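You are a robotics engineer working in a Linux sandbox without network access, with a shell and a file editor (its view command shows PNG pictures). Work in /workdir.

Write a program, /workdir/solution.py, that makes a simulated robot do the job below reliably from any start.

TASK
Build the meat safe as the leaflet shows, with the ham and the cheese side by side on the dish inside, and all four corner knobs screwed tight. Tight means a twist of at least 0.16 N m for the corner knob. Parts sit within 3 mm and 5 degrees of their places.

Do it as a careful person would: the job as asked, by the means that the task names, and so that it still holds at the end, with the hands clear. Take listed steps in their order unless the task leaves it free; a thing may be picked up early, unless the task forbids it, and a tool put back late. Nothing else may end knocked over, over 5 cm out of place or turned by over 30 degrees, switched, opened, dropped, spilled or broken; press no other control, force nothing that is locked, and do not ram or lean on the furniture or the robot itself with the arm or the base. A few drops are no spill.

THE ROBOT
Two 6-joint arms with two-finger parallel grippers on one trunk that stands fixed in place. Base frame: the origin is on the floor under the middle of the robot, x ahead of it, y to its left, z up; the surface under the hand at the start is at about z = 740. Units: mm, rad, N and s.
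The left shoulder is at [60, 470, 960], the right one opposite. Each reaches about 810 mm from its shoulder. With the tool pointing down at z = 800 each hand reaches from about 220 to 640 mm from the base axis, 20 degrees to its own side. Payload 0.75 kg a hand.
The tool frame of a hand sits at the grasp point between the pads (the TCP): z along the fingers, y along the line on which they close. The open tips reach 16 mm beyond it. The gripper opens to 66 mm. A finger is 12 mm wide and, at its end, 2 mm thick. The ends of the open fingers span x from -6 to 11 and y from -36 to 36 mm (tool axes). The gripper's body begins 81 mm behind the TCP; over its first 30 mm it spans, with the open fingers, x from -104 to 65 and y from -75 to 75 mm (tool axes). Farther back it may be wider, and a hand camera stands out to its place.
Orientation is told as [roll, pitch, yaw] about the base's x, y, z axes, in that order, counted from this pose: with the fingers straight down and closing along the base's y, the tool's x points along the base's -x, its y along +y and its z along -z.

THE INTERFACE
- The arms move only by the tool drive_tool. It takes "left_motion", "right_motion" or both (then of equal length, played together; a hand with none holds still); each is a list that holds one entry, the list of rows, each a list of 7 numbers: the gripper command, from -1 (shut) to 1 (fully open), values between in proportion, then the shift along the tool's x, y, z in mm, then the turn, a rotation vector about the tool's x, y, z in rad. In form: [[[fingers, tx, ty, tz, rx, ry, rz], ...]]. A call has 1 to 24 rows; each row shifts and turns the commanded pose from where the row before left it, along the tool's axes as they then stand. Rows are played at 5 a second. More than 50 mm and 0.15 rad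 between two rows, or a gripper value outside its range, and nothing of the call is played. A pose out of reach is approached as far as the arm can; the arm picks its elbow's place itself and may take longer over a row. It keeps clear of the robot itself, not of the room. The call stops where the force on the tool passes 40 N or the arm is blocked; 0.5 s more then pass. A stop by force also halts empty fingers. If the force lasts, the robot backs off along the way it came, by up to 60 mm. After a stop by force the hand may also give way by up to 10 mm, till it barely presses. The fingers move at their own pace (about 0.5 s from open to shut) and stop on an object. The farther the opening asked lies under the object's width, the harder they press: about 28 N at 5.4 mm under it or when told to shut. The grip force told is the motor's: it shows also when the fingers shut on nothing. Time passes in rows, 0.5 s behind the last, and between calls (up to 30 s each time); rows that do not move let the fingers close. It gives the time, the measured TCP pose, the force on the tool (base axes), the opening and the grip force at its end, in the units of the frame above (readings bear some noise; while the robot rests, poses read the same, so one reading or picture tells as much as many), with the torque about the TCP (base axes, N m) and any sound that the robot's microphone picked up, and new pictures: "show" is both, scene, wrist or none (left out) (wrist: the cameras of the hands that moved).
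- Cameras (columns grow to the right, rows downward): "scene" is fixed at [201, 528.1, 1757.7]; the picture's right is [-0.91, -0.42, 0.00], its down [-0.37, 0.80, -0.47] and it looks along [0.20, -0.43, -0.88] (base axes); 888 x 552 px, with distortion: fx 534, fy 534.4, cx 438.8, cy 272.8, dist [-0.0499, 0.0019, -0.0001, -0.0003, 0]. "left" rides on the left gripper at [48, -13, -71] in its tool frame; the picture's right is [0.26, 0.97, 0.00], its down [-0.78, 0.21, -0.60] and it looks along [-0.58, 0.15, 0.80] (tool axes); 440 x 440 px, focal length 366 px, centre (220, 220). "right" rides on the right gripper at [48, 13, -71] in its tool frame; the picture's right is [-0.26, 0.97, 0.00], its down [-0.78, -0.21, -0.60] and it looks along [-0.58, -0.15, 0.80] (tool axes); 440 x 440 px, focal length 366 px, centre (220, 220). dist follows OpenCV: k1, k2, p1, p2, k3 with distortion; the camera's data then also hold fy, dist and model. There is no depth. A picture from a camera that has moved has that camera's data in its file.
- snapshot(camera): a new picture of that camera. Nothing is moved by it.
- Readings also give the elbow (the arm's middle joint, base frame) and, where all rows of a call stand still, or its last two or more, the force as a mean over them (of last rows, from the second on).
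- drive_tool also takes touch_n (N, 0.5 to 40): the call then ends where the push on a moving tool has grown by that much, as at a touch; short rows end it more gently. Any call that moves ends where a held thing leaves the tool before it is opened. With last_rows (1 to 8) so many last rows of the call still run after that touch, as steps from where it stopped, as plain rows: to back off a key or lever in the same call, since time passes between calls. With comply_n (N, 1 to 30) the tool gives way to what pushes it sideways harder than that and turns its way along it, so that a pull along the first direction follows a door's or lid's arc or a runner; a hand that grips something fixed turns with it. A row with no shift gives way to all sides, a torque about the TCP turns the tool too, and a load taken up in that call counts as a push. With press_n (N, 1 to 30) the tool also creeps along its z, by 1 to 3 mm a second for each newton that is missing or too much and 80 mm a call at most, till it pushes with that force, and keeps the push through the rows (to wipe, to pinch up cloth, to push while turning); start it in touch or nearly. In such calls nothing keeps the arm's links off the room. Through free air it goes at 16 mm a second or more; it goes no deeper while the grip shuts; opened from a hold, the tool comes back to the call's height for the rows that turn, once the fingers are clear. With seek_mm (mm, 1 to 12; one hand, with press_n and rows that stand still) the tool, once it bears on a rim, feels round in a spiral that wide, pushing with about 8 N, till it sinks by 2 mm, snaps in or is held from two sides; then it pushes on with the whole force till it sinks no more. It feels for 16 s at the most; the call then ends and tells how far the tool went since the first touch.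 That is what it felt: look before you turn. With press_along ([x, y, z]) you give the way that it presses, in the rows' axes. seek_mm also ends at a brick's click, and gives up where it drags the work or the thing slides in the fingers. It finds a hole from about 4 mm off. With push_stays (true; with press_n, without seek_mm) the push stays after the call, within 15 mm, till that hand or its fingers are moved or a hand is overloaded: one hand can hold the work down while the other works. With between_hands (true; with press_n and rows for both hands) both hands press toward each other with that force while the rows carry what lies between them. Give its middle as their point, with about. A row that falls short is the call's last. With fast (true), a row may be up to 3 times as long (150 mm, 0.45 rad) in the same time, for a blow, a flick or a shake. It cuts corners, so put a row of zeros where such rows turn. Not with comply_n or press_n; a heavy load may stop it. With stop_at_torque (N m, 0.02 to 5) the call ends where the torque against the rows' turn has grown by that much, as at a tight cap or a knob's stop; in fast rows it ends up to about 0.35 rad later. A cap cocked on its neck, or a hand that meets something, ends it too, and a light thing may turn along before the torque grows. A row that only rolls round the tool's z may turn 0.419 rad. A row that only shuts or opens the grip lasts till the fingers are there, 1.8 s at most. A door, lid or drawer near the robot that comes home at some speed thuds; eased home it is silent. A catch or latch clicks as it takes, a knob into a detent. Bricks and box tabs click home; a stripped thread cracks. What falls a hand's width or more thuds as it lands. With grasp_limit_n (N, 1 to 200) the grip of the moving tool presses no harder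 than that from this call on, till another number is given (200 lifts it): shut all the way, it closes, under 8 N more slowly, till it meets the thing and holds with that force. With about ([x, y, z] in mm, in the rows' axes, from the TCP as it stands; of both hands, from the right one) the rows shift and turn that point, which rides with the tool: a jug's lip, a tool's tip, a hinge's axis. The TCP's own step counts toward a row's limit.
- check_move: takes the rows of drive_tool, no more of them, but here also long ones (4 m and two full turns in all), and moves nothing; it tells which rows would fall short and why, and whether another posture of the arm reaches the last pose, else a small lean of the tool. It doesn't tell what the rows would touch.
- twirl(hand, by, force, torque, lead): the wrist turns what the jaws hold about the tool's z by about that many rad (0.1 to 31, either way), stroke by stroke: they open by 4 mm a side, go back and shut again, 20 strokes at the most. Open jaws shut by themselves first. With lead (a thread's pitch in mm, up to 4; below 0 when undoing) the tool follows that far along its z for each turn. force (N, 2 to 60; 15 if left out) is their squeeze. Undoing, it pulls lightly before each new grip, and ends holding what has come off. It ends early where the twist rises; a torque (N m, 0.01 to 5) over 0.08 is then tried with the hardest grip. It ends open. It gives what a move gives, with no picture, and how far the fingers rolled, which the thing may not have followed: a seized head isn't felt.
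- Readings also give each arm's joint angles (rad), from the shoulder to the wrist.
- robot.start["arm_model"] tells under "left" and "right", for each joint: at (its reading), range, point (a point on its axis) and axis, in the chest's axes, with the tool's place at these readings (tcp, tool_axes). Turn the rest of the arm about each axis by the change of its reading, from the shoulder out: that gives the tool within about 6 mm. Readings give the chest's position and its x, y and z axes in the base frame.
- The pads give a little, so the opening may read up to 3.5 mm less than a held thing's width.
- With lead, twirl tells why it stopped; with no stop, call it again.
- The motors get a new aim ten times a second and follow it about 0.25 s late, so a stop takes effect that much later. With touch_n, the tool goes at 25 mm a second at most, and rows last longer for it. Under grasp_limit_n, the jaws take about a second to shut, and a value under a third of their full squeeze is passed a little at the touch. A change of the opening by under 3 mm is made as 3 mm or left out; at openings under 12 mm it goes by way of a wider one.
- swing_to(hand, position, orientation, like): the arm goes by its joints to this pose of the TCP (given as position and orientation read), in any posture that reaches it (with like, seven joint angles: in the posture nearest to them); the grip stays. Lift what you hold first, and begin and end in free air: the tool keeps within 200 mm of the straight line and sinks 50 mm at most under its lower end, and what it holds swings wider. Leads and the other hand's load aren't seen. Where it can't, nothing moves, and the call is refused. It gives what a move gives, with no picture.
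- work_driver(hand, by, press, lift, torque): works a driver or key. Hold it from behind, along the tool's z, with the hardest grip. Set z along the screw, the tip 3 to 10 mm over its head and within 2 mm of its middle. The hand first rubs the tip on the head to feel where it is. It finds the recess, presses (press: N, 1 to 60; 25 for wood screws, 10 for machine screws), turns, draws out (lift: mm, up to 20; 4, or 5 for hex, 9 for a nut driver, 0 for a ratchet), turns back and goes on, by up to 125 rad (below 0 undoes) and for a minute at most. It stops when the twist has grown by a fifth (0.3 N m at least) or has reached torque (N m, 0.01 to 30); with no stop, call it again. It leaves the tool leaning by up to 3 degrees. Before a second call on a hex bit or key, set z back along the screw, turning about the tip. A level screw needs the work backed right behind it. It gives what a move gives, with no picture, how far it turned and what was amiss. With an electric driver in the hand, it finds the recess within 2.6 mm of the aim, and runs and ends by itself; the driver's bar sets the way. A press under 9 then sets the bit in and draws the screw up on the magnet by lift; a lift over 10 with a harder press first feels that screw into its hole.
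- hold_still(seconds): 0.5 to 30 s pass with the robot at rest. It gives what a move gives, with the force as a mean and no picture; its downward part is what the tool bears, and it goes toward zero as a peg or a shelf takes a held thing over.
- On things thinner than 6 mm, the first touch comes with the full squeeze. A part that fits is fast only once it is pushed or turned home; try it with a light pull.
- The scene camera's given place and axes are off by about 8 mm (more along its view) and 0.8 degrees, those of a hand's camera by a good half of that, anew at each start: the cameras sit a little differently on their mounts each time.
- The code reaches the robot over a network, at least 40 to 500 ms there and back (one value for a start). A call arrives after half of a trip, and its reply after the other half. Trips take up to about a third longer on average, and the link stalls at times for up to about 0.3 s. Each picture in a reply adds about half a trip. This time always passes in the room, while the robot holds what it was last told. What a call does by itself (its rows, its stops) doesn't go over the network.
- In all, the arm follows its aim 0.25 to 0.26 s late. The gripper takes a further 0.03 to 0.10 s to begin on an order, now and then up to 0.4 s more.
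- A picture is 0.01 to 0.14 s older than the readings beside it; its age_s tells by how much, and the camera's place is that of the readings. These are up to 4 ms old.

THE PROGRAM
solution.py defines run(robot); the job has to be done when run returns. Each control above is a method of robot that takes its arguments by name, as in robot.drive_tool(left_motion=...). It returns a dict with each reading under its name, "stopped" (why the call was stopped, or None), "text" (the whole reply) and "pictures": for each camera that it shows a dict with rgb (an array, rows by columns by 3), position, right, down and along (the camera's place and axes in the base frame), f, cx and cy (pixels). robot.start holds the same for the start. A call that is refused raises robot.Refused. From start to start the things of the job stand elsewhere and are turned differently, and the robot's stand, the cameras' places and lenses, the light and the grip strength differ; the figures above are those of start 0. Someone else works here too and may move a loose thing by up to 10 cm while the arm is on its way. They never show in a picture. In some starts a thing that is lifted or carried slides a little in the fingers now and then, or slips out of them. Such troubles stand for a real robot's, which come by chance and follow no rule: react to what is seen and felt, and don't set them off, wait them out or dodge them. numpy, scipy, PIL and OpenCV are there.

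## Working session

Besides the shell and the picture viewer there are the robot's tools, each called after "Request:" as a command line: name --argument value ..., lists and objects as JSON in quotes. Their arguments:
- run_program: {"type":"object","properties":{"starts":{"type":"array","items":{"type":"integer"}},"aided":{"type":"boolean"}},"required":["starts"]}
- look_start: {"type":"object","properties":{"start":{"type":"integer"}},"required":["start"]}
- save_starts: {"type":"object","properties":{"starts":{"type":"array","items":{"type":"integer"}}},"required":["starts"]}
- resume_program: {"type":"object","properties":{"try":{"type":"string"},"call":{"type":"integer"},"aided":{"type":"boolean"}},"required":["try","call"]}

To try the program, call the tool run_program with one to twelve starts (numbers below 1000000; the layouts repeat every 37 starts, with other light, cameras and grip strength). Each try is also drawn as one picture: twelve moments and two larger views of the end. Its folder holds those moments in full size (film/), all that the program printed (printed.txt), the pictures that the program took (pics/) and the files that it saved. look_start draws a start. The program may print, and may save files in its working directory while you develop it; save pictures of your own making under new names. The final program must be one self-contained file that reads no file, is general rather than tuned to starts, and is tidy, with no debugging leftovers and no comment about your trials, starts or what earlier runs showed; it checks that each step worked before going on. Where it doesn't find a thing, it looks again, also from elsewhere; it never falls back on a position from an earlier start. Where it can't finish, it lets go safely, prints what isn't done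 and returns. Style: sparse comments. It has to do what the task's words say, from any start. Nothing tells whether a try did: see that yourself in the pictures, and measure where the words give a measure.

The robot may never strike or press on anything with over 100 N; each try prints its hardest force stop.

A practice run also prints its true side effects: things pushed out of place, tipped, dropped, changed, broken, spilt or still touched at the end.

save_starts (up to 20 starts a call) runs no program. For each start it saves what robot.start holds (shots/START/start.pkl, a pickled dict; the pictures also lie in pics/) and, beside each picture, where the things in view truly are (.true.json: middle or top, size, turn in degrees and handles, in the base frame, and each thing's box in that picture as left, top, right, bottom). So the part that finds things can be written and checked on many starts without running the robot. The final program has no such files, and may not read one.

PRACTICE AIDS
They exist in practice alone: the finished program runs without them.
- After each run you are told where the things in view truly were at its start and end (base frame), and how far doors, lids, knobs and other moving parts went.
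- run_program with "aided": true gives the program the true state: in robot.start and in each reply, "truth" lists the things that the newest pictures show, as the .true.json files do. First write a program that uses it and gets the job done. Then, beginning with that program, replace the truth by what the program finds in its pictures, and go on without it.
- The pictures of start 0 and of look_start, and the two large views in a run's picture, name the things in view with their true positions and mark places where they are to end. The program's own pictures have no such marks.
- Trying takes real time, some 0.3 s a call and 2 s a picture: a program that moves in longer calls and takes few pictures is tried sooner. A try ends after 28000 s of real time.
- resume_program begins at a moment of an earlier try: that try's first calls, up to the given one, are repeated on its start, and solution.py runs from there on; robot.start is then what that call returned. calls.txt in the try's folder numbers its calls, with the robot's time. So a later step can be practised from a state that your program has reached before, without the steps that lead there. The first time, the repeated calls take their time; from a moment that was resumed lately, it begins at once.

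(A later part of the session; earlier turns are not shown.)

```bash
cd /workdir && cat src/50_calib.py src/60_rig.py src/70_survey.py
```

```text
# ---------------------------------------------------------------- self-calibration

ERROR_SIZE = np.array([0.015, 0.01, 0.01, 0.06, 0.015, 0.08, 4, 4, 4, 0.006, 0.006, 0.006, 5, 5, 1.5, 0.006, 0.006])


def sighting(view, base):
    """The base's pose as the camera sees it, and the weights that this measurement deserves."""
    seen = Thing("base", base.shape, base.T.copy())
    free = Freedom([seen], (20, 20, 20, 0.1, 0.1, 0.1))
    share = fit([view], [free], [], WIDE, camera=(0,) * 6)[0]
    if share < 0.72 or seen.found < 70:
        return None
    floor = np.diag(np.array([0.15, 0.15, 0.15, 7e-4, 7e-4, 5e-4]) ** 2)
    return view.arm, view.q, inv(view.T) @ seen.T, np.linalg.cholesky(inv(free.covariance + floor)).T


def solve_calibration(arms, base, sightings):
    """Finds the errors of both arms and the base's place that best explain all sightings."""
    def residuals(v):
        for k, arm in enumerate(arms):
            arm.calibrate(v[17 * k:17 * k + 17] * ERROR_SIZE)
        base.T = flat(v[-3], v[-2], TABLE + BASE_TOP, v[-1] / 100)
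        out = [weights @ untwist(inv(base.T) @ arm.tool(q) @ arm.mount @ seen) for arm, q, seen, weights in sightings]
        out = np.array(out)
        size = norm(out, axis=1, keepdims=True)
        return np.r_[(out / (1 + (size / 5) ** 2) ** 0.25).ravel(), v[:-3]]

    start = np.r_[np.concatenate([arm.errors / ERROR_SIZE for arm in arms]), base.T[:2, 3], 100 * yaw_of(base.T)]
    result = least_squares(residuals, start, max_nfev=25)
    return norm(residuals(result.x)[:6 * len(sightings)].reshape(-1, 6), axis=1)


def aimed(arm, target, distance, yaw, tilt, roll=0.0, row=-0.2):
    """A tool pose whose camera sees target from distance, row above or below the picture's middle."""
    T = hand((0, 0, 0), yaw, tilt, roll)
    C = T @ arm.mount
    return pose(target - C[:3, 3] - C[:3, :3] @ (0, row, 1) * distance / np.hypot(1, row), T[:3, :3])


def calibration_poses(arm, base, count, obstacles):
    """Views of the base from postures as unlike each other as the arm can take."""
    rng = np.random.default_rng(1)
    options = []
    for _ in range(2000):
        T = aimed(arm, base.T[:3, 3], rng.uniform(290, 400), rng.uniform(-2.6, 2.6), rng.uniform(-0.7, 0.55),
                  rng.uniform(-0.4, 0.4))
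        q = arm.joints(T, 0.2)
        if q is not None and (T @ arm.mount)[2, 2] < -0.62 and gap(arm.body(q), obstacles) > 45:
            options.append(q)
    if len(options) < count:
        raise Failed(f"the {arm.side} arm cannot look at the base")
    options = np.array(options)
    spread = options * (1.5, 0.7, 0.7, 1.2, 1.5, 0.7)
    chosen = [int(norm(spread - spread.mean(0), axis=1).argmin())]
    while len(chosen) < count:
        chosen.append(int(norm(spread[:, None] - spread[chosen], axis=2).min(1).argmax()))
    return sorted(options[chosen], key=lambda q: q[5])


# ---------------------------------------------------------------- moving about and looking

FURNITURE = boxes(((-400, -1500, 500), (1500, 1500, TABLE)), ((-400, -250, 500), (110, 250, 1800)))
ROOM = 22.0


class Rig:
    """Both arms among the things on the table."""

    def __init__(self, robot):
        self.robot = robot
        self.left, self.right = self.arms = [Arm(self, side) for side in ("left", "right")]
        self.world = []
        self.keep_out = boxes()
        self.rng = np.random.default_rng(0)

    def call(self, control, **arguments):
        reply = getattr(self.robot, control)(**arguments)
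        for arm in self.arms:
            if arm.side + "_position" in reply:
                arm.read(reply)
                if arm.held:
                    arm.held.T = arm.tool() @ arm.held.grip
        return reply

    def other(self, arm):
        return self.right if arm is self.left else self.left

    def look(self, arm):
        for _ in range(3):
            before = arm.tool()
            picture = self.call("snapshot", camera=arm.side)["pictures"][arm.side]
            if norm(untwist(inv(before) @ arm.tool()) * (1, 1, 1, 200, 200, 200)) < 0.5:
                break
        return View(picture, arm)

    def scenery(self, *skip):
        return np.concatenate([FURNITURE, self.keep_out, solid(t for t in self.world if t not in skip)])

    def obstacles(self, arm, *skip):
        return np.concatenate([self.scenery(arm.held, *skip), self.other(arm).body()])

    def route(self, arm, goal):
        """Joint angles, row by row, of a free way to the joint angles goal; None if none is found."""
        obstacles = self.obstacles(arm)
        load = moved(arm.held.grip, arm.held.shape.solid) if arm.held else None
        ends = [(arm.tool(q)[:3, 3], gap(arm.body(q, load=load), obstacles)) for q in (arm.q, goal)]

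        def leg(a, b):
            length = np.abs(b - a) @ (450, 500, 450, 170, 220, 90) + 1e-6
            way, t, room = [], 0.0, gap(arm.body(a, load=load), obstacles)
            while t < 1:
                t = min(1.0, t + min(np.clip(room, 14, 36 if arm.held else 55) / length, 0.13 / (np.abs(b - a).max() + 1e-6)))
                way.append(a + (b - a) * t)
                room = gap(arm.body(way[-1], load=load), obstacles)
                here = arm.tool(way[-1])[:3, 3]
                if room < min([ROOM] + [start - 1 + 0.15 * norm(here - place) for place, start in ends]):
                    return None
            return way

        def above(q, height):
            found = arm.joints(raised(arm.tool(q), height))
            return q - (0, height / 500, 0, 0, 0, 0) if found is None else found

        def detours():
            yield []
            for height in (50, 100, 170):
                yield from ([above(arm.q, height)], [above(goal, height)], [above(arm.q, height), above(goal, height)])
            for _ in range(150):
                vias = [above(arm.q + (goal - arm.q) * t, self.rng.uniform(0, 200)) for t in np.sort(self.rng.random(2))]
                yield [np.clip(q + self.rng.normal(size=6) * (0.2, 0.2, 0.15, 0.2, 0.2, 0.3), LOW, HIGH) for q in vias]

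        for vias in detours():
            way = [arm.q]
            for stop in vias + [goal]:
                part = leg(way[-1], stop)
                if part is None:
                    break
                way += part
            else:
                return way[1:]
        return None

    def travel(self, arm, goal, rest=1):
        way = self.route(arm, goal)
        if way is None:
            raise Failed(f"the {arm.side} arm finds no free way")
        arm.sync()
        arm.follow(way, rest)

    def park(self, arm):
        side = np.sign(arm.shoulder[1])
        goal = arm.joints(hand((290, 430 * side, 1090), -0.2 * side))
        if np.abs(goal - arm.q).max() > 0.1:
            self.travel(arm, goal, rest=0)

    def viewpoints(self, arms, points, distance, slope, taken):
        """Arms and joint angles from which the points show, seen at about this slope and unlike the views taken."""
        target, options = points.mean(0), []
        seen = np.array([(v.T[:3, 3] - target) / norm(v.T[:3, 3] - target) for v in taken]).reshape(-1, 3)
        for arm, far, yaw, tilt, roll in itertools.product(arms, (1, 1.3, 1.7), np.arange(16) * np.pi / 8,
                                                           (-0.6, -0.3, 0, 0.25, 0.5, 0.75), (-0.45, 0, 0.45)):
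            T = aimed(arm, target, distance * far, yaw, tilt, roll)
            q = arm.joints(T, 0.1)
            if q is not None:
                eye = apply(T, arm.mount[:3, 3])
                sight = (eye - target) / norm(eye - target)
                alike = np.clip(np.abs(seen @ sight).max(initial=0) - 0.6, 0, 1) / 0.4
                cost = 2 * (far - 1) + 2 * abs(np.arcsin(sight[2]) - slope) + 3 * alike ** 2 + 0.2 * np.abs(q - arm.q).sum()
                options.append((cost, arm, q, eye))
        options.sort(key=lambda o: o[0])
        covers = {arm: np.concatenate([opaque(self.world), self.other(arm).body()]) for arm in arms}
        obstacles = {arm: self.obstacles(arm) for arm in arms}
        ranked = []
        for cost, arm, q, eye in options:
            if len(ranked) >= 4 and cost > ranked[3][0]:
                break
            if gap(arm.body(q, OPEN), obstacles[arm]) > ROOM + 3:
                ranked.append((cost + 6 * hidden(points, eye, covers[arm]).mean(), arm, q))
                ranked.sort(key=lambda o: o[0])
        return [(arm, q) for _, arm, q in ranked[:4]]

    def observe(self, arms, points, distance, slope=1.0, count=1, taken=()):
        """Takes count pictures of the points from different sides."""
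        views = []
        for _ in range(count):
            for arm, q in self.viewpoints(arms, np.atleast_2d(points), distance, slope, list(taken) + views):
                way = self.route(arm, q)
                if way:
                    arm.sync()
                    arm.opening = OPEN
                    arm.follow(way, rest=1)
                    views.append(self.look(arm))
                    break
        return views


# ---------------------------------------------------------------- finding the parts

def surface(things):
    """A few points just above the things, to aim at."""
    B = solid(things)
    return B[:, :, 3] + np.outer(np.abs(B[:, 2, :3]) * B[:, :, 4] @ np.ones(3) + 2, UP)


def match(views, things, centre, half, yaws, step, world, keep=4):
    """Puts the things, as one body, where the views show them best; gives the share of their edges found there."""
    start = [shifted(t.T, np.r_[centre[:2] - np.mean([t.T[:2, 3] for t in things], axis=0), 0]) for t in things]
    middle = pose(np.mean([T[:3, 3] for T in start], axis=0))
    others = [t for t in world if t not in things and t.T is not None]
    best = 0.0, [t.T for t in things]
    for t, T in zip(things, start):
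        t.T = T
    for motion in scan(views, things, middle, half, yaws, step, keep):
        for t, T in zip(things, start):
            t.T = motion @ T
        share = np.mean(fit(views, [resting(things, 10, 0.2, motion @ middle)], others, WIDE, LOOSE))
        if share > best[0] and gap(solid(things), solid(others)) > -12:
            best = share, [t.T for t in things]
    for t, T in zip(things, best[1]):
        t.T = T
    return best[0]


class Bench(Rig):
    """Knows where the parts are."""

    def __init__(self, robot):
        super().__init__(robot)
        post, knob = post_shape(), knob_shape()
        self.base = Thing("base", base_shape(), flat(400, 0, TABLE + BASE_TOP, np.pi / 2))
        self.dish, self.ham, self.cheese = (Thing(name, shape(), flat(0, 0, TABLE)) for name, shape in
                                            (("dish", dish_shape), ("ham", ham_shape), ("cheese", cheese_shape)))
        self.post_rack = Thing("post rack", post_row_shape(), flat(0, 0, TABLE))
        self.posts = [Thing("post", post, flat(x, 0, TABLE + RACK_TOP)) for x in POST_ROW]
        self.panel_rack = Thing("panel rack", rack_shape(55, 94, 25), flat(0, 0, TABLE))
        self.panels = [Thing("panel", shape, flat(0, y, TABLE + 8)) for y, shape in zip(PANEL_ROW, [panel_shape(65), panel_shape(90)] * 2)]
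        self.frame = Thing("top frame", frame_shape(), flat(0, 0, TABLE + BOARD))
        self.knobs = [Thing("knob", knob, flat(0, 0, TABLE)) for _ in range(4)]
        self.lid = Thing("lid", lid_shape(), flat(0, 0, TABLE + 6))

    def free_arms(self):
        return [arm for arm in self.arms if not arm.held]

    def find_base(self):
        self.keep_out = boxes(((150, -900, TABLE), (900, 900, 915)), ((700, -900, TABLE), (900, 900, 1100)))
        for spot in ((400, 0), (400, 150), (400, -150), (500, 0), (300, 0)):
            arm = self.left if spot[1] >= 0 else self.right
            for view in self.observe([arm], (*spot, TABLE + BASE_TOP), 430, 1.3):
                best = 0.75, None
                middle = pose((*spot, TABLE + BASE_TOP))
                for motion in scan([view], [Thing("base", self.base.shape, middle)], middle, 200, rad(np.arange(0, 180, 4)), 8, 6):
                    trial = Thing("base", self.base.shape, motion @ middle)
                    share = fit([view], [resting([trial], 10, 0.1)], [], WIDE, (15, 15, 15, 0.05, 0.05, 0.05))[0]
                    if share > best[0] and trial.found > 100:
                        best = share, trial.T
                if best[1] is not None:
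                    self.base.T = flat(*best[1][:3, 3], np.pi / 2 + wrap(yaw_of(best[1]) - np.pi / 2, np.pi))
                    return
            self.park(arm)
        raise Failed("the base is not to be seen")

    def calibrate(self):
        """The readings are some degrees off: learns by how much from pictures of the base."""
        x, y = self.base.T[:2, 3]
        self.keep_out = boxes(((150, y + 110, TABLE), (900, 900, 915)), ((150, -900, TABLE), (900, 900, 800)),
                              ((x + 300, -900, TABLE), (900, 900, 1050)))
        sightings = []
        for arm in self.arms:
            self.park(self.other(arm))
            for q in calibration_poses(arm, self.base, 10, self.obstacles(arm)):
                self.travel(arm, q, rest=2)
                view = self.look(arm)
                trial = Thing("base", self.base.shape, self.base.T)
                known = sum(s[0] is arm for s in sightings)
                for motion in scan([view], [trial], trial.T, 90 if known < 3 else 30, rad(np.arange(-12, 13, 3)), 5):
                    seen = sighting(view, Thing("base", trial.shape, motion @ trial.T))
                    if seen:
                        sightings.append(seen)
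                        solve_calibration(self.arms, self.base, sightings)
                        break
            if sum(s[0] is arm for s in sightings) < 6:
                raise Failed(f"the {arm.side} camera does not make out the base")
        misses = solve_calibration(self.arms, self.base, sightings)
        solve_calibration(self.arms, self.base, [s for s, miss in zip(sightings, misses) if miss < max(5, 2.5 * np.median(misses))])
        self.world.append(self.base)
        self.misses = misses

    def find(self, things, spot, half, yaws, step, distance, views=None, enough=0.6):
        """Searches round spot till the things are made out in two pictures at least."""
        views = [] if views is None else views
        height = surface(things)[:, 2].mean()
        for k, offset in enumerate([(0, 0), (0, 0), (0, -1), (0, 1), (-1, 0), (1, 0), (0, 0)]):
            if len(views) >= 2 and match(views[-5:], things, np.array(spot), half, yaws, step, self.world) > enough:
                self.world += [t for t in things if t not in self.world]
                return views
            aim = np.r_[np.add(spot, np.multiply(offset, half) * 0.7), height]
            arm = min(self.free_arms(), key=lambda a: norm(a.shoulder - aim))
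            if norm(self.other(arm).tool()[:2, 3] - aim[:2]) < 330 and not self.other(arm).held:
                self.park(self.other(arm))
            views += self.observe([arm], aim, distance, 1.1, taken=views[-1:])
        raise Failed(f"the {things[0].name} is not to be seen")

    def survey(self):
        for arm in self.arms:
            arm.swing(arm.joints(hand((290, 430 * np.sign(arm.shoulder[1]), 1090))))
        self.find_base()
        self.calibrate()
        near = lambda x, y: self.base.T[:2, 3] + (x, y)
        turns = lambda whole, step: rad(np.arange(0, whole, step))
        self.find([self.frame], near(0, -290), 120, turns(180, 4), 8, 400)
        views = None
        for knob in self.knobs:
            views = self.find([knob], near(10, -440), (230, 200), [0], 4, 380, views)
        self.find([self.lid], near(280, -410), 190, turns(180, 6), 8, 380)
        views = self.find([self.cheese], near(210, -200), 200, [0], 6, 380)
        self.find([self.ham], near(200, -150), 200, turns(360, 20), 7, 350, views)
        self.find([self.dish], near(200, 50), 150, turns(180, 6), 8, 350)
        views = self.find([self.post_rack], near(80, 190), (150, 110), turns(180, 4), 5, 300)
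        self.post_rack.shape = rack_shape(115, 25, RACK_TOP)
        for post, x in zip(self.posts, POST_ROW):
            post.T = self.post_rack.T @ flat(x, 0, RACK_TOP)
        self.world += self.posts
        self.find(self.panels + [self.panel_rack], near(40, 340), 170, turns(360, 6), 8, 330)
        views += self.observe([self.left], surface(self.posts), 230, 1.0, 2, views)
        for post in self.posts:
            self.orient(post, views)
        self.keep_out = moved(pose((*near(305, 0), TABLE), rot_y(-np.pi / 4)), boxes(((0, -215, -200), (400, 215, 0))))

    def orient(self, post, views):
        """Finds which way the post's grooves face."""
        start, tried = post.T, []
        for turn in QUARTERS:
            post.T = start @ flat(0, 0, 0, turn)
            tried.append((fit(views, [resting([post], 2, 0.03)], self.world, FINE, LOOSE)[0], post.T))
        post.T = max(tried, key=lambda t: t[0])[1]
        print('orient', np.round([t[0] for t in tried], 2))
```

```bash
cd /workdir && cat src/75_plan.py src/80_handle.py src/85_job.py src/dev.py exp5.py off.py vw.py
```

```text
# ---------------------------------------------------------------- choosing grasps

BACK = pose((0, 0, -60))
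DETOUR_COST = 3.0
Plan = collections.namedtuple("Plan", "cost thing arm grasp goal second meeting", defaults=[None] * 6)


def strain(arm, shape, tool, rise, opening, obstacles):
    """How awkward it is to come to this grasp from behind and to raise it; infinite where it can't be done."""
    cost, postures = 0.0, []
    for T in (raised(tool, rise), tool, tool @ BACK):
        postures.append(arm.joints(T, 0.06))
        if postures[-1] is None or np.abs(postures[-1] - postures[0]).max() > 1.1:
            return np.inf
    for q, width in zip(postures, (shape.width, opening, opening)):
        body = arm.body(q, width)
        room = gap(body[:6], obstacles, 25)
        tips = gap(body[6:], obstacles, 8) if room >= 5 else 0
        if tips < 0.3:
            return np.inf
        limits = np.minimum(q - LOW, HIGH - q)[2:]
        cost = max(cost, (25 - room) / 15 + (8 - tips) / 10 + 2 * np.clip(0.45 - limits, 0, 1).sum())
    return cost


def hands_apart(shape, first, second):
    if norm(first[:3, 3] - second[:3, 3]) < 30 or first[:3, 2] @ second[:3, 2] > 0.8:
        return False
    body = np.concatenate([GRIPPER, fingers(shape.opening)])
    return all(gap(moved(first @ a, body), moved(second @ b, body), 6) > 5
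               for a, b in ((np.eye(4), np.eye(4)), (BACK, np.eye(4)), (np.eye(4), BACK)))


def meeting_place(shape, giver, first, taker, second, obstacles):
    """Where in mid-air a part can change hands, and at what cost."""
    best = np.inf, None
    for x, y, z, yaw in itertools.product((340, 400, 280), (0, 70, -70), (880, 950), ALL_ROUND):
        T, cost = flat(x, y, z, yaw), abs(y) / 200 + abs(x - 340) / 200 + (z - 880) / 200
        q = giver.joints(T @ first, 0.2) if cost < best[0] else None
        p = taker.joints(T @ second, 0.2) if q is not None else None
        if p is not None and gap(moved(T, shape.solid), obstacles) > ROOM:
            if gap(giver.body(q)[:1], taker.body(p)) > 30 and gap(giver.body(q), taker.body(p)[:1]) > 30:
                cost += sum(strain(arm, shape, T @ G, 0, shape.opening, obstacles) for arm, G in ((giver, first), (taker, second)))
                best = min(best, (cost, T), key=lambda b: b[0])
    return best


def best_plan(rig, thing, goals, rise, limit=np.inf, handover=False):
    """The easiest way to bring the thing to one of the goals, by one hand or from hand to hand."""
    shape, obstacles = thing.shape, rig.scenery(thing)
    best, picks = Plan(limit), []
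    options = [(arm, Grasp(0.0, inv(thing.grip), None)) for arm in rig.arms if arm.held is thing] or \
              [(arm, grasp) for grasp in shape.grasps for arm in rig.arms]

    def placing(arm, grasp, goal):
        return strain(arm, shape, goal @ grasp.pose, rise, shape.width + 8, obstacles)

    for arm, grasp in options:
        cost = grasp.cost
        if cost < best.cost and arm.held is not thing:
            cost += strain(arm, shape, thing.T @ grasp.entry, shape.rise, shape.opening, obstacles)
        if cost < best.cost:
            picks.append((cost, arm, grasp))
            plans = [Plan(cost + placing(arm, grasp, goal), thing, arm, grasp, goal) for goal in goals]
            best = min([best] + plans, key=lambda p: p.cost)
    if not handover or not picks:
        return best
    spare = best.cost - DETOUR_COST - min(p[0] for p in picks)
    places = [(grasp.cost + placing(arm, grasp, goal), arm, grasp, goal) for grasp in shape.grasps if grasp.cost < spare
              for arm in rig.arms if any(p[1] is not arm for p in picks) for goal in goals]
    pairs = [Plan(a + b + DETOUR_COST, thing, giver, first, goal, second) for a, giver, first in picks
             for b, taker, second, goal in places if taker is not giver and a + b + DETOUR_COST < best.cost]
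    pairs = (p for p in sorted(pairs, key=lambda p: p.cost) if p.cost < best.cost and hands_apart(shape, p.grasp.pose, p.second.pose))
    for pair in itertools.islice(pairs, 25):
        cost, T = meeting_place(shape, pair.arm, pair.grasp.pose, rig.other(pair.arm), pair.second.pose, obstacles)
        best = min(best, pair._replace(cost=pair.cost + cost / 2, meeting=T), key=lambda p: p.cost)
    return best


def choose(rig, things, goals, rise, stopovers=(), handover=False):
    """The best plan for any of the things; it may end at a stopover from where the rest is easy."""
    best = Plan(np.inf)
    for thing in things:
        best = min(best, best_plan(rig, thing, goals, rise, best.cost, handover), key=lambda p: p.cost)
    for stop, thing in itertools.product(stopovers, things):
        if best.cost > DETOUR_COST:
            first = best_plan(rig, thing, [stop], rise, best.cost - DETOUR_COST)
            if first.arm:
                ghost = Thing(thing.name, thing.shape, stop)
                rig.world[rig.world.index(thing)] = ghost
                rest = best_plan(rig, ghost, goals, rise, best.cost - DETOUR_COST - first.cost)
                rig.world[rig.world.index(ghost)] = thing
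                if rest.arm:
                    best = first._replace(cost=first.cost + rest.cost + DETOUR_COST)
    return best


# ---------------------------------------------------------------- taking and putting

class Again(Failed):
    """A step went wrong in a way that another go may mend."""


class Hands(Bench):
    """Takes parts, passes them from hand to hand and sets them in place."""

    def __init__(self, robot):
        super().__init__(robot)
        self.built = [self.base]

    def reach(self, arm, T):
        q = arm.joints(T, -0.02)
        if q is None:
            raise Again(f"the {arm.side} arm cannot reach {T[:3, 3].round()}")
        return q

    def go(self, arm, T):
        """Brings the tool to T, with the idle hand out of its way."""
        other, q = self.other(arm), self.reach(arm, T)
        if not other.held and (gap(arm.body(q), other.body(), 90) < 90 or self.route(arm, q) is None):
            self.park(other)
        self.travel(arm, q)

    def creep(self, arm, T, step=4.0):
        """Comes to T in short closed-loop steps."""
        start = arm.tool()
        count = int(norm(untwist(inv(start) @ T) * (1, 1, 1, 100, 100, 100)) / step) + 1
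        for k in range(1, count + 1):
            arm.follow([self.reach(arm, blend(start, T, k / count))])

    def refind(self, thing, views):
        """Refines the place of a thing that stands free; False if it is not where it was."""
        before = thing.T
        share = fit(views, [resting([thing], 3, 0.04, height=0.7)], self.world, WIDE, STEADY)[0]
        print(f'   refind {thing.name} {[v.index for v in views]} share {share:.2f} of {thing.shown} moved', untwist(inv(before) @ thing.T) * (1, 1, 1, 57, 57, 57))
        if share < 0.45:
            thing.T = before
        return share >= 0.45

    def take_hold(self, arm, thing, grasp, entry):
        """Shuts the fingers on the thing, which squares itself to the pads."""
        shape = thing.shape
        arm.jaws(0, shape.force, rest=10 if shape.force < 8 else 6)
        print(f'   shut {arm.width:.1f} miss', untwist(inv(thing.T @ entry) @ arm.tool()) * (1, 1, 1, 57, 57, 57))
        if not shape.width - 4.5 < arm.width < shape.width + 3:
            arm.jaws(shape.opening)
            arm.move(arm.tool() @ BACK, step=12)
            raise Again(f"the {thing.name} was not between the fingers")
        off = untwist(inv(thing.T @ entry) @ arm.tool()) * (1, 0, 1, 0, 1, 0)
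        thing.grip = inv(grasp @ twist(off))
        arm.held = thing

    def pick(self, plan):
        arm, thing, entry = plan.arm, plan.thing, plan.grasp.entry
        arm.opening = thing.shape.opening
        self.go(arm, thing.T @ entry @ BACK)
        views = [self.look(arm)]
        if not self.refind(thing, views):
            raise Again(f"the {thing.name} has been moved")
        arm.move(thing.T @ entry @ pose((0, 0, -32)), step=10)
        self.refind(thing, views + [self.look(arm)])
        arm.move(thing.T @ entry @ pose((0, 0, -12)), step=6)
        self.creep(arm, thing.T @ entry)
        if thing in self.built:
            self.built.remove(thing)
        self.take_hold(arm, thing, plan.grasp.pose, entry)
        start = arm.tool()
        arm.move(raised(start, 16), step=4)
        arm.move(raised(start, thing.shape.rise), step=8)
        self.measure(arm, [self.look(arm)])

    def measure(self, arm, views, anchors=()):
        """Finds how the held thing lies in the fingers, and where the anchors are."""
        thing = arm.held
        before = thing.T
        freedoms = [Freedom([thing], (4, 1, 4, 0.02, 0.06, 0.02), arm.tool())]
        if anchors:
            freedoms.append(resting(self.built, 1.5, 0.01))
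        base = self.base.T
        shares = fit(views, freedoms, self.world, WIDE, STEADY)
        print(f'   measure {thing.name} {[v.index for v in views]} shares', np.round(shares, 2), thing.shown, 'slid', untwist(inv(arm.tool()) @ thing.T @ inv(before) @ arm.tool()) * (1, 1, 1, 57, 57, 57),
              'spread', freedoms[0].spread * (1, 1, 1, 57, 57, 57), 'base', untwist(inv(base) @ self.base.T)[[0, 1, 2, 5]] * (1, 1, 1, 57))
        if shares[0] < 0.4:
            thing.T = before
        thing.grip = inv(arm.tool()) @ thing.T
        return shares[0]

    def hand_over(self, plan):
        giver, taker, thing, second = plan.arm, self.other(plan.arm), plan.thing, plan.second.pose
        self.go(giver, plan.meeting @ inv(thing.grip))
        taker.opening = thing.shape.opening
        self.travel(taker, self.reach(taker, thing.T @ second @ BACK))
        views = [self.look(taker), self.look(giver)]
        self.measure(giver, views)
        taker.move(thing.T @ second @ pose((0, 0, -30)), step=10)
        self.measure(giver, views + [self.look(taker)])
        taker.move(thing.T @ second @ pose((0, 0, -12)), step=6)
        self.creep(taker, thing.T @ second)
        grip = thing.grip
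        self.take_hold(taker, thing, second, second)
        giver.held = None
        giver.jaws(thing.shape.opening, rest=4)
        giver.move(giver.tool() @ BACK, step=8)
        self.measure(taker, [self.look(taker), self.look(giver)])

    def height(self, arm, goal, tips):
        """How far the held thing's highest tip is above its place, and its worst miss across."""
        miss = apply(arm.held.T, tips) - apply(goal, tips)
        return miss[:, 2].mean(), miss[norm(miss[:, :2], axis=1).argmax(), :2]

    def insert(self, arm, goal, depth, tips):
        """Lowers the held thing into a fit that begins depth above goal; where it lands on the rim, it tries again."""
        tool = goal @ inv(arm.held.grip)
        for attempt in range(14):
            shift = np.r_[rot_z(2.4 * attempt)[:2, 0] * 0.35 * max(0, attempt - 2) ** 0.75, 0]
            aim = lambda h: self.reach(arm, raised(shifted(tool, shift), h))
            log = []
            for h in depth + np.array([9, 6, 3, 0, -3, -6] if depth > 8 else [9, 6, 3, 0]):
                arm.follow([aim(h)])
                level, miss = self.height(arm, goal, tips)
                log.append(f'{level - depth:.1f}({miss[0]:.1f},{miss[1]:.1f})')
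            print('   try', attempt, shift[:2], ' '.join(log), arm.force)
            if level < depth - 3 or depth <= 8:
                break
        else:
            raise Again(f"the {arm.held.name} does not go in")
        log = []
        while h > -3:
            h = max(-3, h - np.clip(h / 4, 3, 12))
            arm.follow([self.reach(arm, raised(tool, h))])
            level, miss = self.height(arm, goal, tips)
            log.append(f'{h:.0f}:{level:.1f}({miss[0]:.1f},{miss[1]:.1f})')
            if level > h + 9:
                break
        print('   down', ' '.join(log), arm.force)
        return level

    def let_go(self, arm):
        thing, arm.held = arm.held, None
        arm.jaws(thing.shape.width + 10, rest=4)
        start = arm.tool()
        arm.move(start @ pose((0, 0, -20)), step=5)
        arm.move(start @ BACK, step=14)

    def put(self, plan, depth, tips):
        arm, thing, other = plan.arm, plan.thing, self.other(plan.arm)
        place = inv(self.base.T) @ plan.goal
        self.go(arm, raised(plan.goal, depth + 18) @ inv(thing.grip))
        points = np.vstack([apply(thing.T, tips), apply(raised(plan.goal, depth + 1), tips)])
        size = np.ptp(points, axis=0).max()
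        views = self.observe([other], points, 170 + 0.6 * size, 0.6, 2) + [self.look(arm)]
        self.measure(arm, views, self.built)
        self.insert(arm, self.base.T @ place, depth, tips)
        self.let_go(arm)
        self.built.append(thing)
        views = [self.look(arm), self.look(other)]
        shares = fit(views, [Freedom([thing], (2, 2, 2, 0.02, 0.02, 0.03)), resting(self.built, 1.5, 0.01)], self.world, WIDE)
        off = untwist(inv(self.base.T @ place) @ thing.T)
        print(f'   placed {[v.index for v in views]}', np.round(shares, 2), off * (1, 1, 1, 57, 57, 57))

    def install(self, things, places, depth, tips, stopovers=lambda: (), handover=False):
        """Brings one of the things to one of the places on the base, and tells which."""
        for _ in range(6):
            goals = [self.base.T @ place for place in places]
            plan = choose(self, things, goals, depth + 20, stopovers(), handover)
            if not plan.arm:
                raise Failed(f"the {things[0].name} is out of reach")
            print('PLAN', plan.thing.name, plan.arm.side, round(plan.cost, 1), 'tilt', round(57 * np.arccos(-plan.grasp.pose[2, 2])), plan.grasp.pose[:3, 3], 'handover' if plan.second else '', 'call', CALLS[0])
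            things = [plan.thing]
            self.pick(plan)
            if plan.second:
                self.hand_over(plan)
                plan = plan._replace(arm=self.other(plan.arm))
            self.put(plan, depth, tips)
            if any(plan.goal is goal for goal in goals):
                return plan.thing
        raise Failed(f"the {things[0].name} is not in its place")


# ---------------------------------------------------------------- the job

def level_points(outline, z):
    return np.c_[outline, np.full(len(outline), z)]


class Job(Hands):
    """The leaflet's steps. Places are given in the base's axes: x to the robot's left, y toward the robot."""

    def set_dish(self):
        self.install([self.dish], [flat(0, 0, -RECESS, a) for a in QUARTERS[::2]], RECESS, level_points(rectangle(70, 45), 0))

    def set_ham(self):
        spots = lambda *xs: [flat(x, 0, 0, a) for x in xs for a in QUARTERS[::2]]
        self.install([self.ham], spots(35), 0, level_points(rectangle(22, 34), 0), lambda: [self.base.T @ s for s in spots(0, -35)])

    def set_cheese(self):
        self.install([self.cheese], [flat(-35.5, 0, 0, a) for a in ALL_ROUND], 0, level_points(circle(24, 4), 0))

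    def set_post(self, corner):
        def stopovers():
            holes = [self.base.T @ flat(x, y, 0) for x, y in CORNERS] + [self.post_rack.T @ flat(x, 0, RACK_TOP) for x in POST_ROW]
            return [T @ flat(0, 0, 0, a) for T in holes if min(norm((T - p.T)[:2, 3]) for p in self.posts) > 20 for a in QUARTERS]

        loose = [p for p in self.posts if p not in self.built]
        self.install(loose, [flat(*CORNERS[corner], 0, np.pi + QUARTERS[corner])], TENON, level_points(rectangle(8.5, 8.5), -TENON), stopovers)

    def set_panel(self, side):
        middle = (CORNERS[side] + CORNERS[side - 1]) / 2
        half = 90 if side % 2 else 65
        loose = [p for p in self.panels if p not in self.built and p.shape.solid[0, 0, 4] == half]
        places = [flat(*middle, 0, QUARTERS[side] + a) for a in QUARTERS[1::2]]
        self.install(loose, places, POST_HEIGHT, level_points(rectangle(half, 4), 0), handover=True)

    def set_frame(self):
        self.install([self.frame], [flat(0, 0, POST_HEIGHT + BOARD, a) for a in QUARTERS[::2]], STUD, level_points(CORNERS, -BOARD))


# ---------------------------------------------------------------- dev
import pickle, time, os, io, sys, traceback
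np.set_printoptions(suppress=True, precision=2, linewidth=170)
VIEWS = []
CALLS = [0]
LAST = {}
_call = Rig.call
def call(self, control, **a):
    r = _call(self, control, **a)
    CALLS[0] += 1
    LAST['reply'] = r
    if r.get('stopped'): print('   STOP', CALLS[0], control, r['stopped'])
    return r
Rig.call = call
_look = Rig.look
def look(self, arm):
    v = _look(self, arm)
    names = [f.name for f in traceback.extract_stack()[:-1] if f.name not in ('observe', 'run', '<module>', 'wrapped')]
    VIEWS.append(dict(rgb=v.rgb, T=v.T, side=arm.side, q=arm.q.copy(), tag='/'.join(names[-2:]), call=CALLS[0], truth=LAST['reply'].get('truth'),
                      hands=[(a.tool(), a.width) for a in self.arms], mount=arm.mount, errors=arm.errors.copy(), blockers=v.blockers,
                      things=[(t.name, t.shape.solid[0, 0, 4], t.T.copy()) for t in self.world]))
    v.index = len(VIEWS) - 1
    return v
Rig.look = look
def dump():
    pickle.dump(VIEWS, open('views.pkl', 'wb'))
def show(T): return f"{T[:3,3].round(1)} yaw {np.degrees(yaw_of(T)):.1f} lean {np.degrees(lean_of(T)):.1f}"
class _P(pickle.Pickler):
    def persistent_id(self, o):
        if isinstance(o, type) and globals().get(o.__name__) is o: return o.__name__
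        if o is LAST.get('robot'): return 'ROBOT'
class _U(pickle.Unpickler):
    def persistent_load(self, k): return LAST.get('robot') if k == 'ROBOT' else globals()[k]
def save(job, name):
    _P(open(f'ck_{name}.pkl', 'wb')).dump((job, CALLS[0])); print(f'CHECKPOINT {name} call {CALLS[0]} clock {LAST["reply"].get("clock")} cpu {time.process_time():.0f}')
def restore(path):
    job, CALLS[0] = _U(open(path, 'rb')).load()
    return job
import os
os.environ["OPENBLAS_NUM_THREADS"]="1"

def run(robot):
    LAST['robot'] = robot
    job = Job(robot)
    steps = [('survey',), ('set_dish',), ('set_ham',), ('set_cheese',), ('set_post', 2), ('set_post', 3), ('set_post', 1), ('set_post', 0)]
    try:
        for step in steps:
            getattr(job, step[0])(*step[1:])
            save(job, '_'.join(map(str, step)))
    except Failed as e: print('FAILED', e); traceback.print_exc(file=sys.stdout)
    finally:
        dump()
# offline helpers: loads src and wraps saved views
import glob, pickle, sys, numpy as np, cv2
from vw import sheet, load
for f in sorted(glob.glob('src/[1-8]*.py')): exec(compile(open(f).read(), f, 'exec'))
np.set_printoptions(suppress=True, precision=2, linewidth=170)
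def view(d):
    v = View.__new__(View)
    v.rgb, v.q, v.T, v.d = d['rgb'], d['q'], d['T'].copy(), d
    v.f, v.centre, v.size = 365.5, np.array([219.5, 219.5]), np.array([440, 440])
    v.image = cv2.GaussianBlur(v.rgb.astype(np.float32), (0, 0), 0.7)
    v.blockers = d.get('blockers', boxes())
    T, w = d['hands'][0 if d['side'] == 'left' else 1]
    v.free = np.ones(v.rgb.shape[:2], np.uint8)
    for side in (-1, 1):
        cv2.fillConvexPoly(v.free, cv2.convexHull(v.project(apply(T, (FINGER_OUTLINE + (0, w / 2, 0)) * (1, side, 1)))[0].astype(np.int32)), 0)
    return v
def views(run): return [view(d) for d in load(run)]
def draw(v, things, world=None, scale=2, crop=None, mask=False, T=None):
    im = cv2.resize(v.rgb, None, fx=scale, fy=scale, interpolation=cv2.INTER_CUBIC)
    if mask:
        for c in cv2.findContours(cv2.resize(1 - v.free, None, fx=scale, fy=scale), cv2.RETR_LIST, cv2.CHAIN_APPROX_SIMPLE)[0]: cv2.polylines(im, [c], True, (255, 0, 255), 1)
    for t in things:
        if t.T is None: continue
        p, uv, n, w = outline(v, t, t.T, v.T if T is None else T, np.concatenate([opaque(things if world is None else world), v.blockers]))
        for u, ok in zip(uv, v.shows(uv)):
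            if ok: cv2.circle(im, tuple(np.round(((u + 0.5) * scale - 0.5) * 16).astype(int)), 14, (0, 255, 255), -1, cv2.LINE_AA, 4)
    if crop is not None:
        x, y, w, h = crop; im = im[int(y * scale):int((y + h) * scale), int(x * scale):int((x + w) * scale)]
    return np.ascontiguousarray(im)
def around(v, p, half):
    u = v.project(np.array(p, float))[0]
    x, y = np.clip(u - half, 0, 440 - 2 * half).astype(int)
    return (x, y, 2 * half, 2 * half)
def show(T): return f"{T[:3,3].round(1)} yaw {np.degrees(yaw_of(T)):.1f} lean {np.degrees(lean_of(T)):.1f}"
def tri(obs):
    A = np.zeros((3, 3)); b = np.zeros(3)
    for v, uv in obs:
        d = v.T[:3, :3] @ np.r_[(np.array(uv) - v.centre) / v.f, 1]; d /= norm(d)
        P = np.eye(3) - np.outer(d, d); A += P; b += P @ v.T[:3, 3]
    return np.linalg.solve(A, b)
def tr(v, name): return [t for t in v.d['truth'] if name in t['name']]
class FakeRobot:
    def __init__(self, s): self.start = pickle.load(open(f'shots/{s}/start.pkl', 'rb'))
def rigfor(s): return Rig(FakeRobot(s))
def attach(rig, V):
    for v in V:
        v.arm = rig.left if v.d['side'] == 'left' else rig.right
        v.T = v.arm.tool(v.q) @ v.arm.mount
import pickle, sys, numpy as np, cv2
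def load(run): return pickle.load(open(f'runs/{run}/views.pkl','rb'))
def sheet(ims, cols, out, scale=1.0, labels=None):
    ims=[cv2.resize(np.ascontiguousarray(i),None,fx=scale,fy=scale,interpolation=cv2.INTER_CUBIC if scale>1 else cv2.INTER_AREA) for i in ims]
    h=max(i.shape[0] for i in ims); w=max(i.shape[1] for i in ims)
    rows=-(-len(ims)//cols); S=np.zeros((rows*h,cols*w,3),np.uint8)
    for k,i in enumerate(ims):
        if labels: cv2.putText(i,str(labels[k]),(4,14),0,0.45,(255,255,0),1)
        S[k//cols*h:k//cols*h+i.shape[0],k%cols*w:k%cols*w+i.shape[1]]=i
    cv2.imwrite(out,S[...,::-1])
if __name__=='__main__':
    V=load(sys.argv[1])
    if len(sys.argv)==2:
        print([(k,v['tag'],v['side'][0]) for k,v in enumerate(V)])
    else:
        idx=eval(sys.argv[2]); idx=list(idx)
        sheet([V[k]['rgb'] for k in idx],int(sys.argv[3]),'v/s.png',float(sys.argv[4]) if len(sys.argv)>4 else 1,[f"{k} {V[k]['tag']}" for k in idx])
```

```bash
cd /workdir && sed -n '/CHECKPOINT set_cheese/,$p' runs/016_start30/printed.txt | cut -c1-220; ls runs/016_start30; python3 vw.py 016_start30 "range(70,78)" 4 1.0
```

```text
CHECKPOINT set_cheese call 186 clock None cpu 56
PLAN post right 1.4 tilt 34 [  0.   0. 106.]  call 186
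   refind post [61] share 0.78 of 121 moved [ 0.   -1.48  1.18 -0.    0.   -0.6 ]
   refind post [61, 62] share 0.78 of 259 moved [ 0.07  0.85  0.67 -0.   -0.    0.13]
   shut 25.2 miss [-1.73 -0.65  0.74  0.26 -0.2  -0.07]
   measure post [63] shares [0.73] 102 slid [-0.57 -0.14 -0.4  -0.62 -0.01  0.1 ] spread [0.36 0.3  0.36 0.2  0.2  0.25] base [0. 0. 0. 0.]
   measure post [64, 65, 66] shares [0.89 0.95 0.7  0.6  0.66] 439 slid [1.53 0.17 1.66 0.31 0.47 0.12] spread [0.22 0.23 0.22 0.15 0.08 0.17] base [-0.21 -0.15 -0.09  0.04]
   try 0 [0. 0.] 10.2(-0.4,1.3) 7.4(-0.0,1.2) 4.2(-0.7,0.5) 0.5(-0.6,-0.2) -3.4(-0.3,0.7) -6.1(-0.5,0.6) [ 1.3 -0.1  0.3]
   down 5:4.9(-0.8,0.7) 2:1.6(-0.4,-0.2) -1:0.5(0.3,0.9) -3:0.3(0.5,0.9) [-1.4 -1.3  5.7]
   placed [67, 68] [0.9  0.89 0.84 0.75 0.41] [ 0.82 -0.04  0.65  0.13 -0.16  0.03]
CHECKPOINT set_post_2 call 223 clock None cpu 59
PLAN post left 0.1 tilt 0 [  0.   0. 106.]  call 223
   refind post [69] share 0.82 of 114 moved [ 0.59  0.14  0.85 -0.    0.    1.36]
   refind post [69, 70] share 0.81 of 227 moved [-0.07 -0.03  0.26 -0.    0.   -0.89]
   shut 25.2 miss [ 0.51  0.26  0.52 -0.08  0.05  0.18]
   measure post [71] shares [0.85] 73 slid [ 0.71  0.06 -2.01  0.66 -0.02 -0.57] spread [0.35 0.3  0.38 0.1  0.12 0.44] base [0. 0. 0. 0.]
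   measure post [72, 73, 74] shares [0.7  0.93 0.65 0.81 0.67 0.  ] 408 slid [ 0.93  0.41  0.14 -0.53  0.39  1.29] spread [0.24 0.22 0.24 0.09 0.09 0.28] base [-0.26 -0.17  0.28 -0.03]
   try 0 [0. 0.] 7.4(1.8,0.6) 4.4(0.2,0.2) 2.2(1.3,0.8) 2.2(2.0,0.4) 2.1(3.1,-0.5) 2.2(4.2,-1.1) [0.3 1.1 9.7]
   try 1 [-0.  0.] 3.4(-4.3,0.4) 2.5(-2.1,1.0) 2.4(-1.8,0.7) 2.2(0.6,0.5) 2.2(1.0,0.3) 2.0(2.1,-0.5) [-2.   3.7 11. ]
   try 2 [ 0. -0.] 2.6(-2.4,1.3) 1.9(-1.4,0.1) 2.0(-1.2,0.1) 1.9(-0.0,-0.5) 1.6(3.5,-0.9) 1.0(4.6,-1.5) [ 2.7 -0.4 10.9]
   try 3 [0.21 0.28] 3.2(-1.7,0.1) 2.3(-0.9,1.1) 2.5(0.3,1.0) 1.3(0.3,-0.3) 1.1(1.8,-0.6) 0.9(2.8,-0.1) [-3.3  4.7  7.7]
   try 4 [-0.58 -0.1 ] 3.9(-3.3,0.4) 1.3(-4.2,-0.9) 1.5(-0.5,0.4) 1.4(-0.2,0.3) 1.0(2.1,-1.2) 0.4(4.9,-1.2) [ 4.1 -2.9 12.5]
   try 5 [ 0.67 -0.43] 5.2(-0.9,-0.4) 0.7(-0.4,0.3) 0.7(-0.5,0.4) 0.6(-0.4,0.3) 0.4(1.1,0.0) -0.2(5.3,-1.0) [ 3.  -0.5 11. ]
   try 6 [-0.26  0.96] 3.9(-2.5,0.4) 4.7(0.3,1.5) 0.0(-0.1,1.4) -0.1(0.2,0.9) -0.2(0.4,0.8) -0.7(3.6,0.9) [ 2.7 -0.7  9.1]
   try 7 [-0.54 -1.04] 2.6(-1.5,-0.3) 1.8(-1.2,-0.1) 1.0(-1.4,-0.4) -0.8(-0.5,-0.3) -0.9(-0.5,-1.0) -1.7(2.5,-1.0) [ 0.9 -0.6  6.4]
   try 8 [1.26 0.46] 5.9(-0.3,1.1) 4.3(1.3,-0.3) 0.0(0.5,2.8) -1.6(-0.9,1.1) -1.9(-0.1,0.1) -3.0(5.0,0.9) [ 1.4 -1.6  5.6]
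   down 5:10.3(7.5,1.2) 2:10.3(7.1,1.1) -1:9.6(9.0,0.3) [ 2.   1.6 12.7]
   placed [75, 76] [0.33 0.92 0.7  0.78 0.83 0.  ] [-10.73  -0.94  10.48   0.32   0.25   0.69]
CHECKPOINT set_post_3 call 309 clock None cpu 62
PLAN post left 2.2 tilt 28 [  0.   0. 106.]  call 309
   refind post [77] share 0.89 of 133 moved [-0.64 -1.39  1.13 -0.    0.   -0.83]
   refind post [77, 78] share 0.88 of 254 moved [ 0.11  0.34  0.15 -0.    0.    0.22]
   shut 25.2 miss [ 0.46  1.1   1.48 -0.3  -0.06 -0.16]
   measure post [79] shares [0.69] 93 slid [ 0.49 -0.08 -1.61  0.43  0.24 -0.9 ] spread [0.36 0.31 0.35 0.27 0.22 0.35] base [ 0.  0.  0. -0.]
   measure post [80, 81, 82] shares [0.77 0.86 0.57 0.78 0.55 0.25 0.15] 296 slid [-0.61 -0.07  0.49 -0.09 -0.28  0.73] spread [0.22 0.19 0.2  0.14 0.11 0.22] base [-0.   -0.06  0.12 -0.09]
   try 0 [0. 0.] 5.0(-2.6,2.7) 5.7(0.7,2.8) 2.6(0.7,1.4) 1.3(-0.5,-1.2) -3.1(-0.5,0.2) -7.4(-0.8,0.6) [ 1.2 -2.6  1.3]
   down 5:4.5(-0.4,0.8) 2:0.7(-0.2,0.0) -1:0.7(0.0,-0.3) -3:0.9(0.2,-1.0) [0.  0.8 4.8]
   placed [83, 84] [0.87 0.82 0.45 0.25 0.78 0.17 0.  ] [ 0.08 -0.24  0.47  0.16  0.2   0.15]
CHECKPOINT set_post_1 call 348 clock None cpu 68
PLAN post left 0.1 tilt 11 [  0.   0. 106.]  call 348
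FAILED the left arm finds no free way
Traceback (most recent call last):
  File "solution.py", line 1483, in run
    getattr(job, step[0])(*step[1:])
    ~~~~~~~~~~~~~~~~~~~~~^^^^^^^^^^^
  File "solution.py", line 1423, in set_post
    self.install(loose, [flat(*CORNERS[corner], 0, np.pi + QUARTERS[corner])], TENON, level_points(rectangle(8.5, 8.5), -TENON), stopovers)
    ~~~~~~~~~~~~^^^^^^^^^^^^^^^^^^^^^^^^^^^^^^^^^^^^^^^^^^^^^^^^^^^^^^^^^^^^^^^^^^^^^^^^^^^^^^^^^^^^^^^^^^^^^^^^^^^^^^^^^^^^^^^^^^^^^^^^^^^
  File "solution.py", line 1388, in install
    self.pick(plan)
    ~~~~~~~~~^^^^^^
  File "solution.py", line 1274, in pick
    self.go(arm, thing.T @ entry @ BACK)
    ~~~~~~~^^^^^^^^^^^^^^^^^^^^^^^^^^^^^
  File "solution.py", line 1240, in go
    self.travel(arm, q)
    ~~~~~~~~~~~^^^^^^^^
  File "solution.py", line 926, in travel
    raise Failed(f"the {arm.side} arm finds no free way")
<run_path>.Failed: the left arm finds no free way
calls.txt
ck_set_cheese.pkl
ck_set_dish.pkl
ck_set_ham.pkl
ck_set_post_1.pkl
ck_set_post_2.pkl
ck_set_post_3.pkl
ck_survey.pkl
film
film.png
pics
printed.txt
solution.py
views.pkl
```

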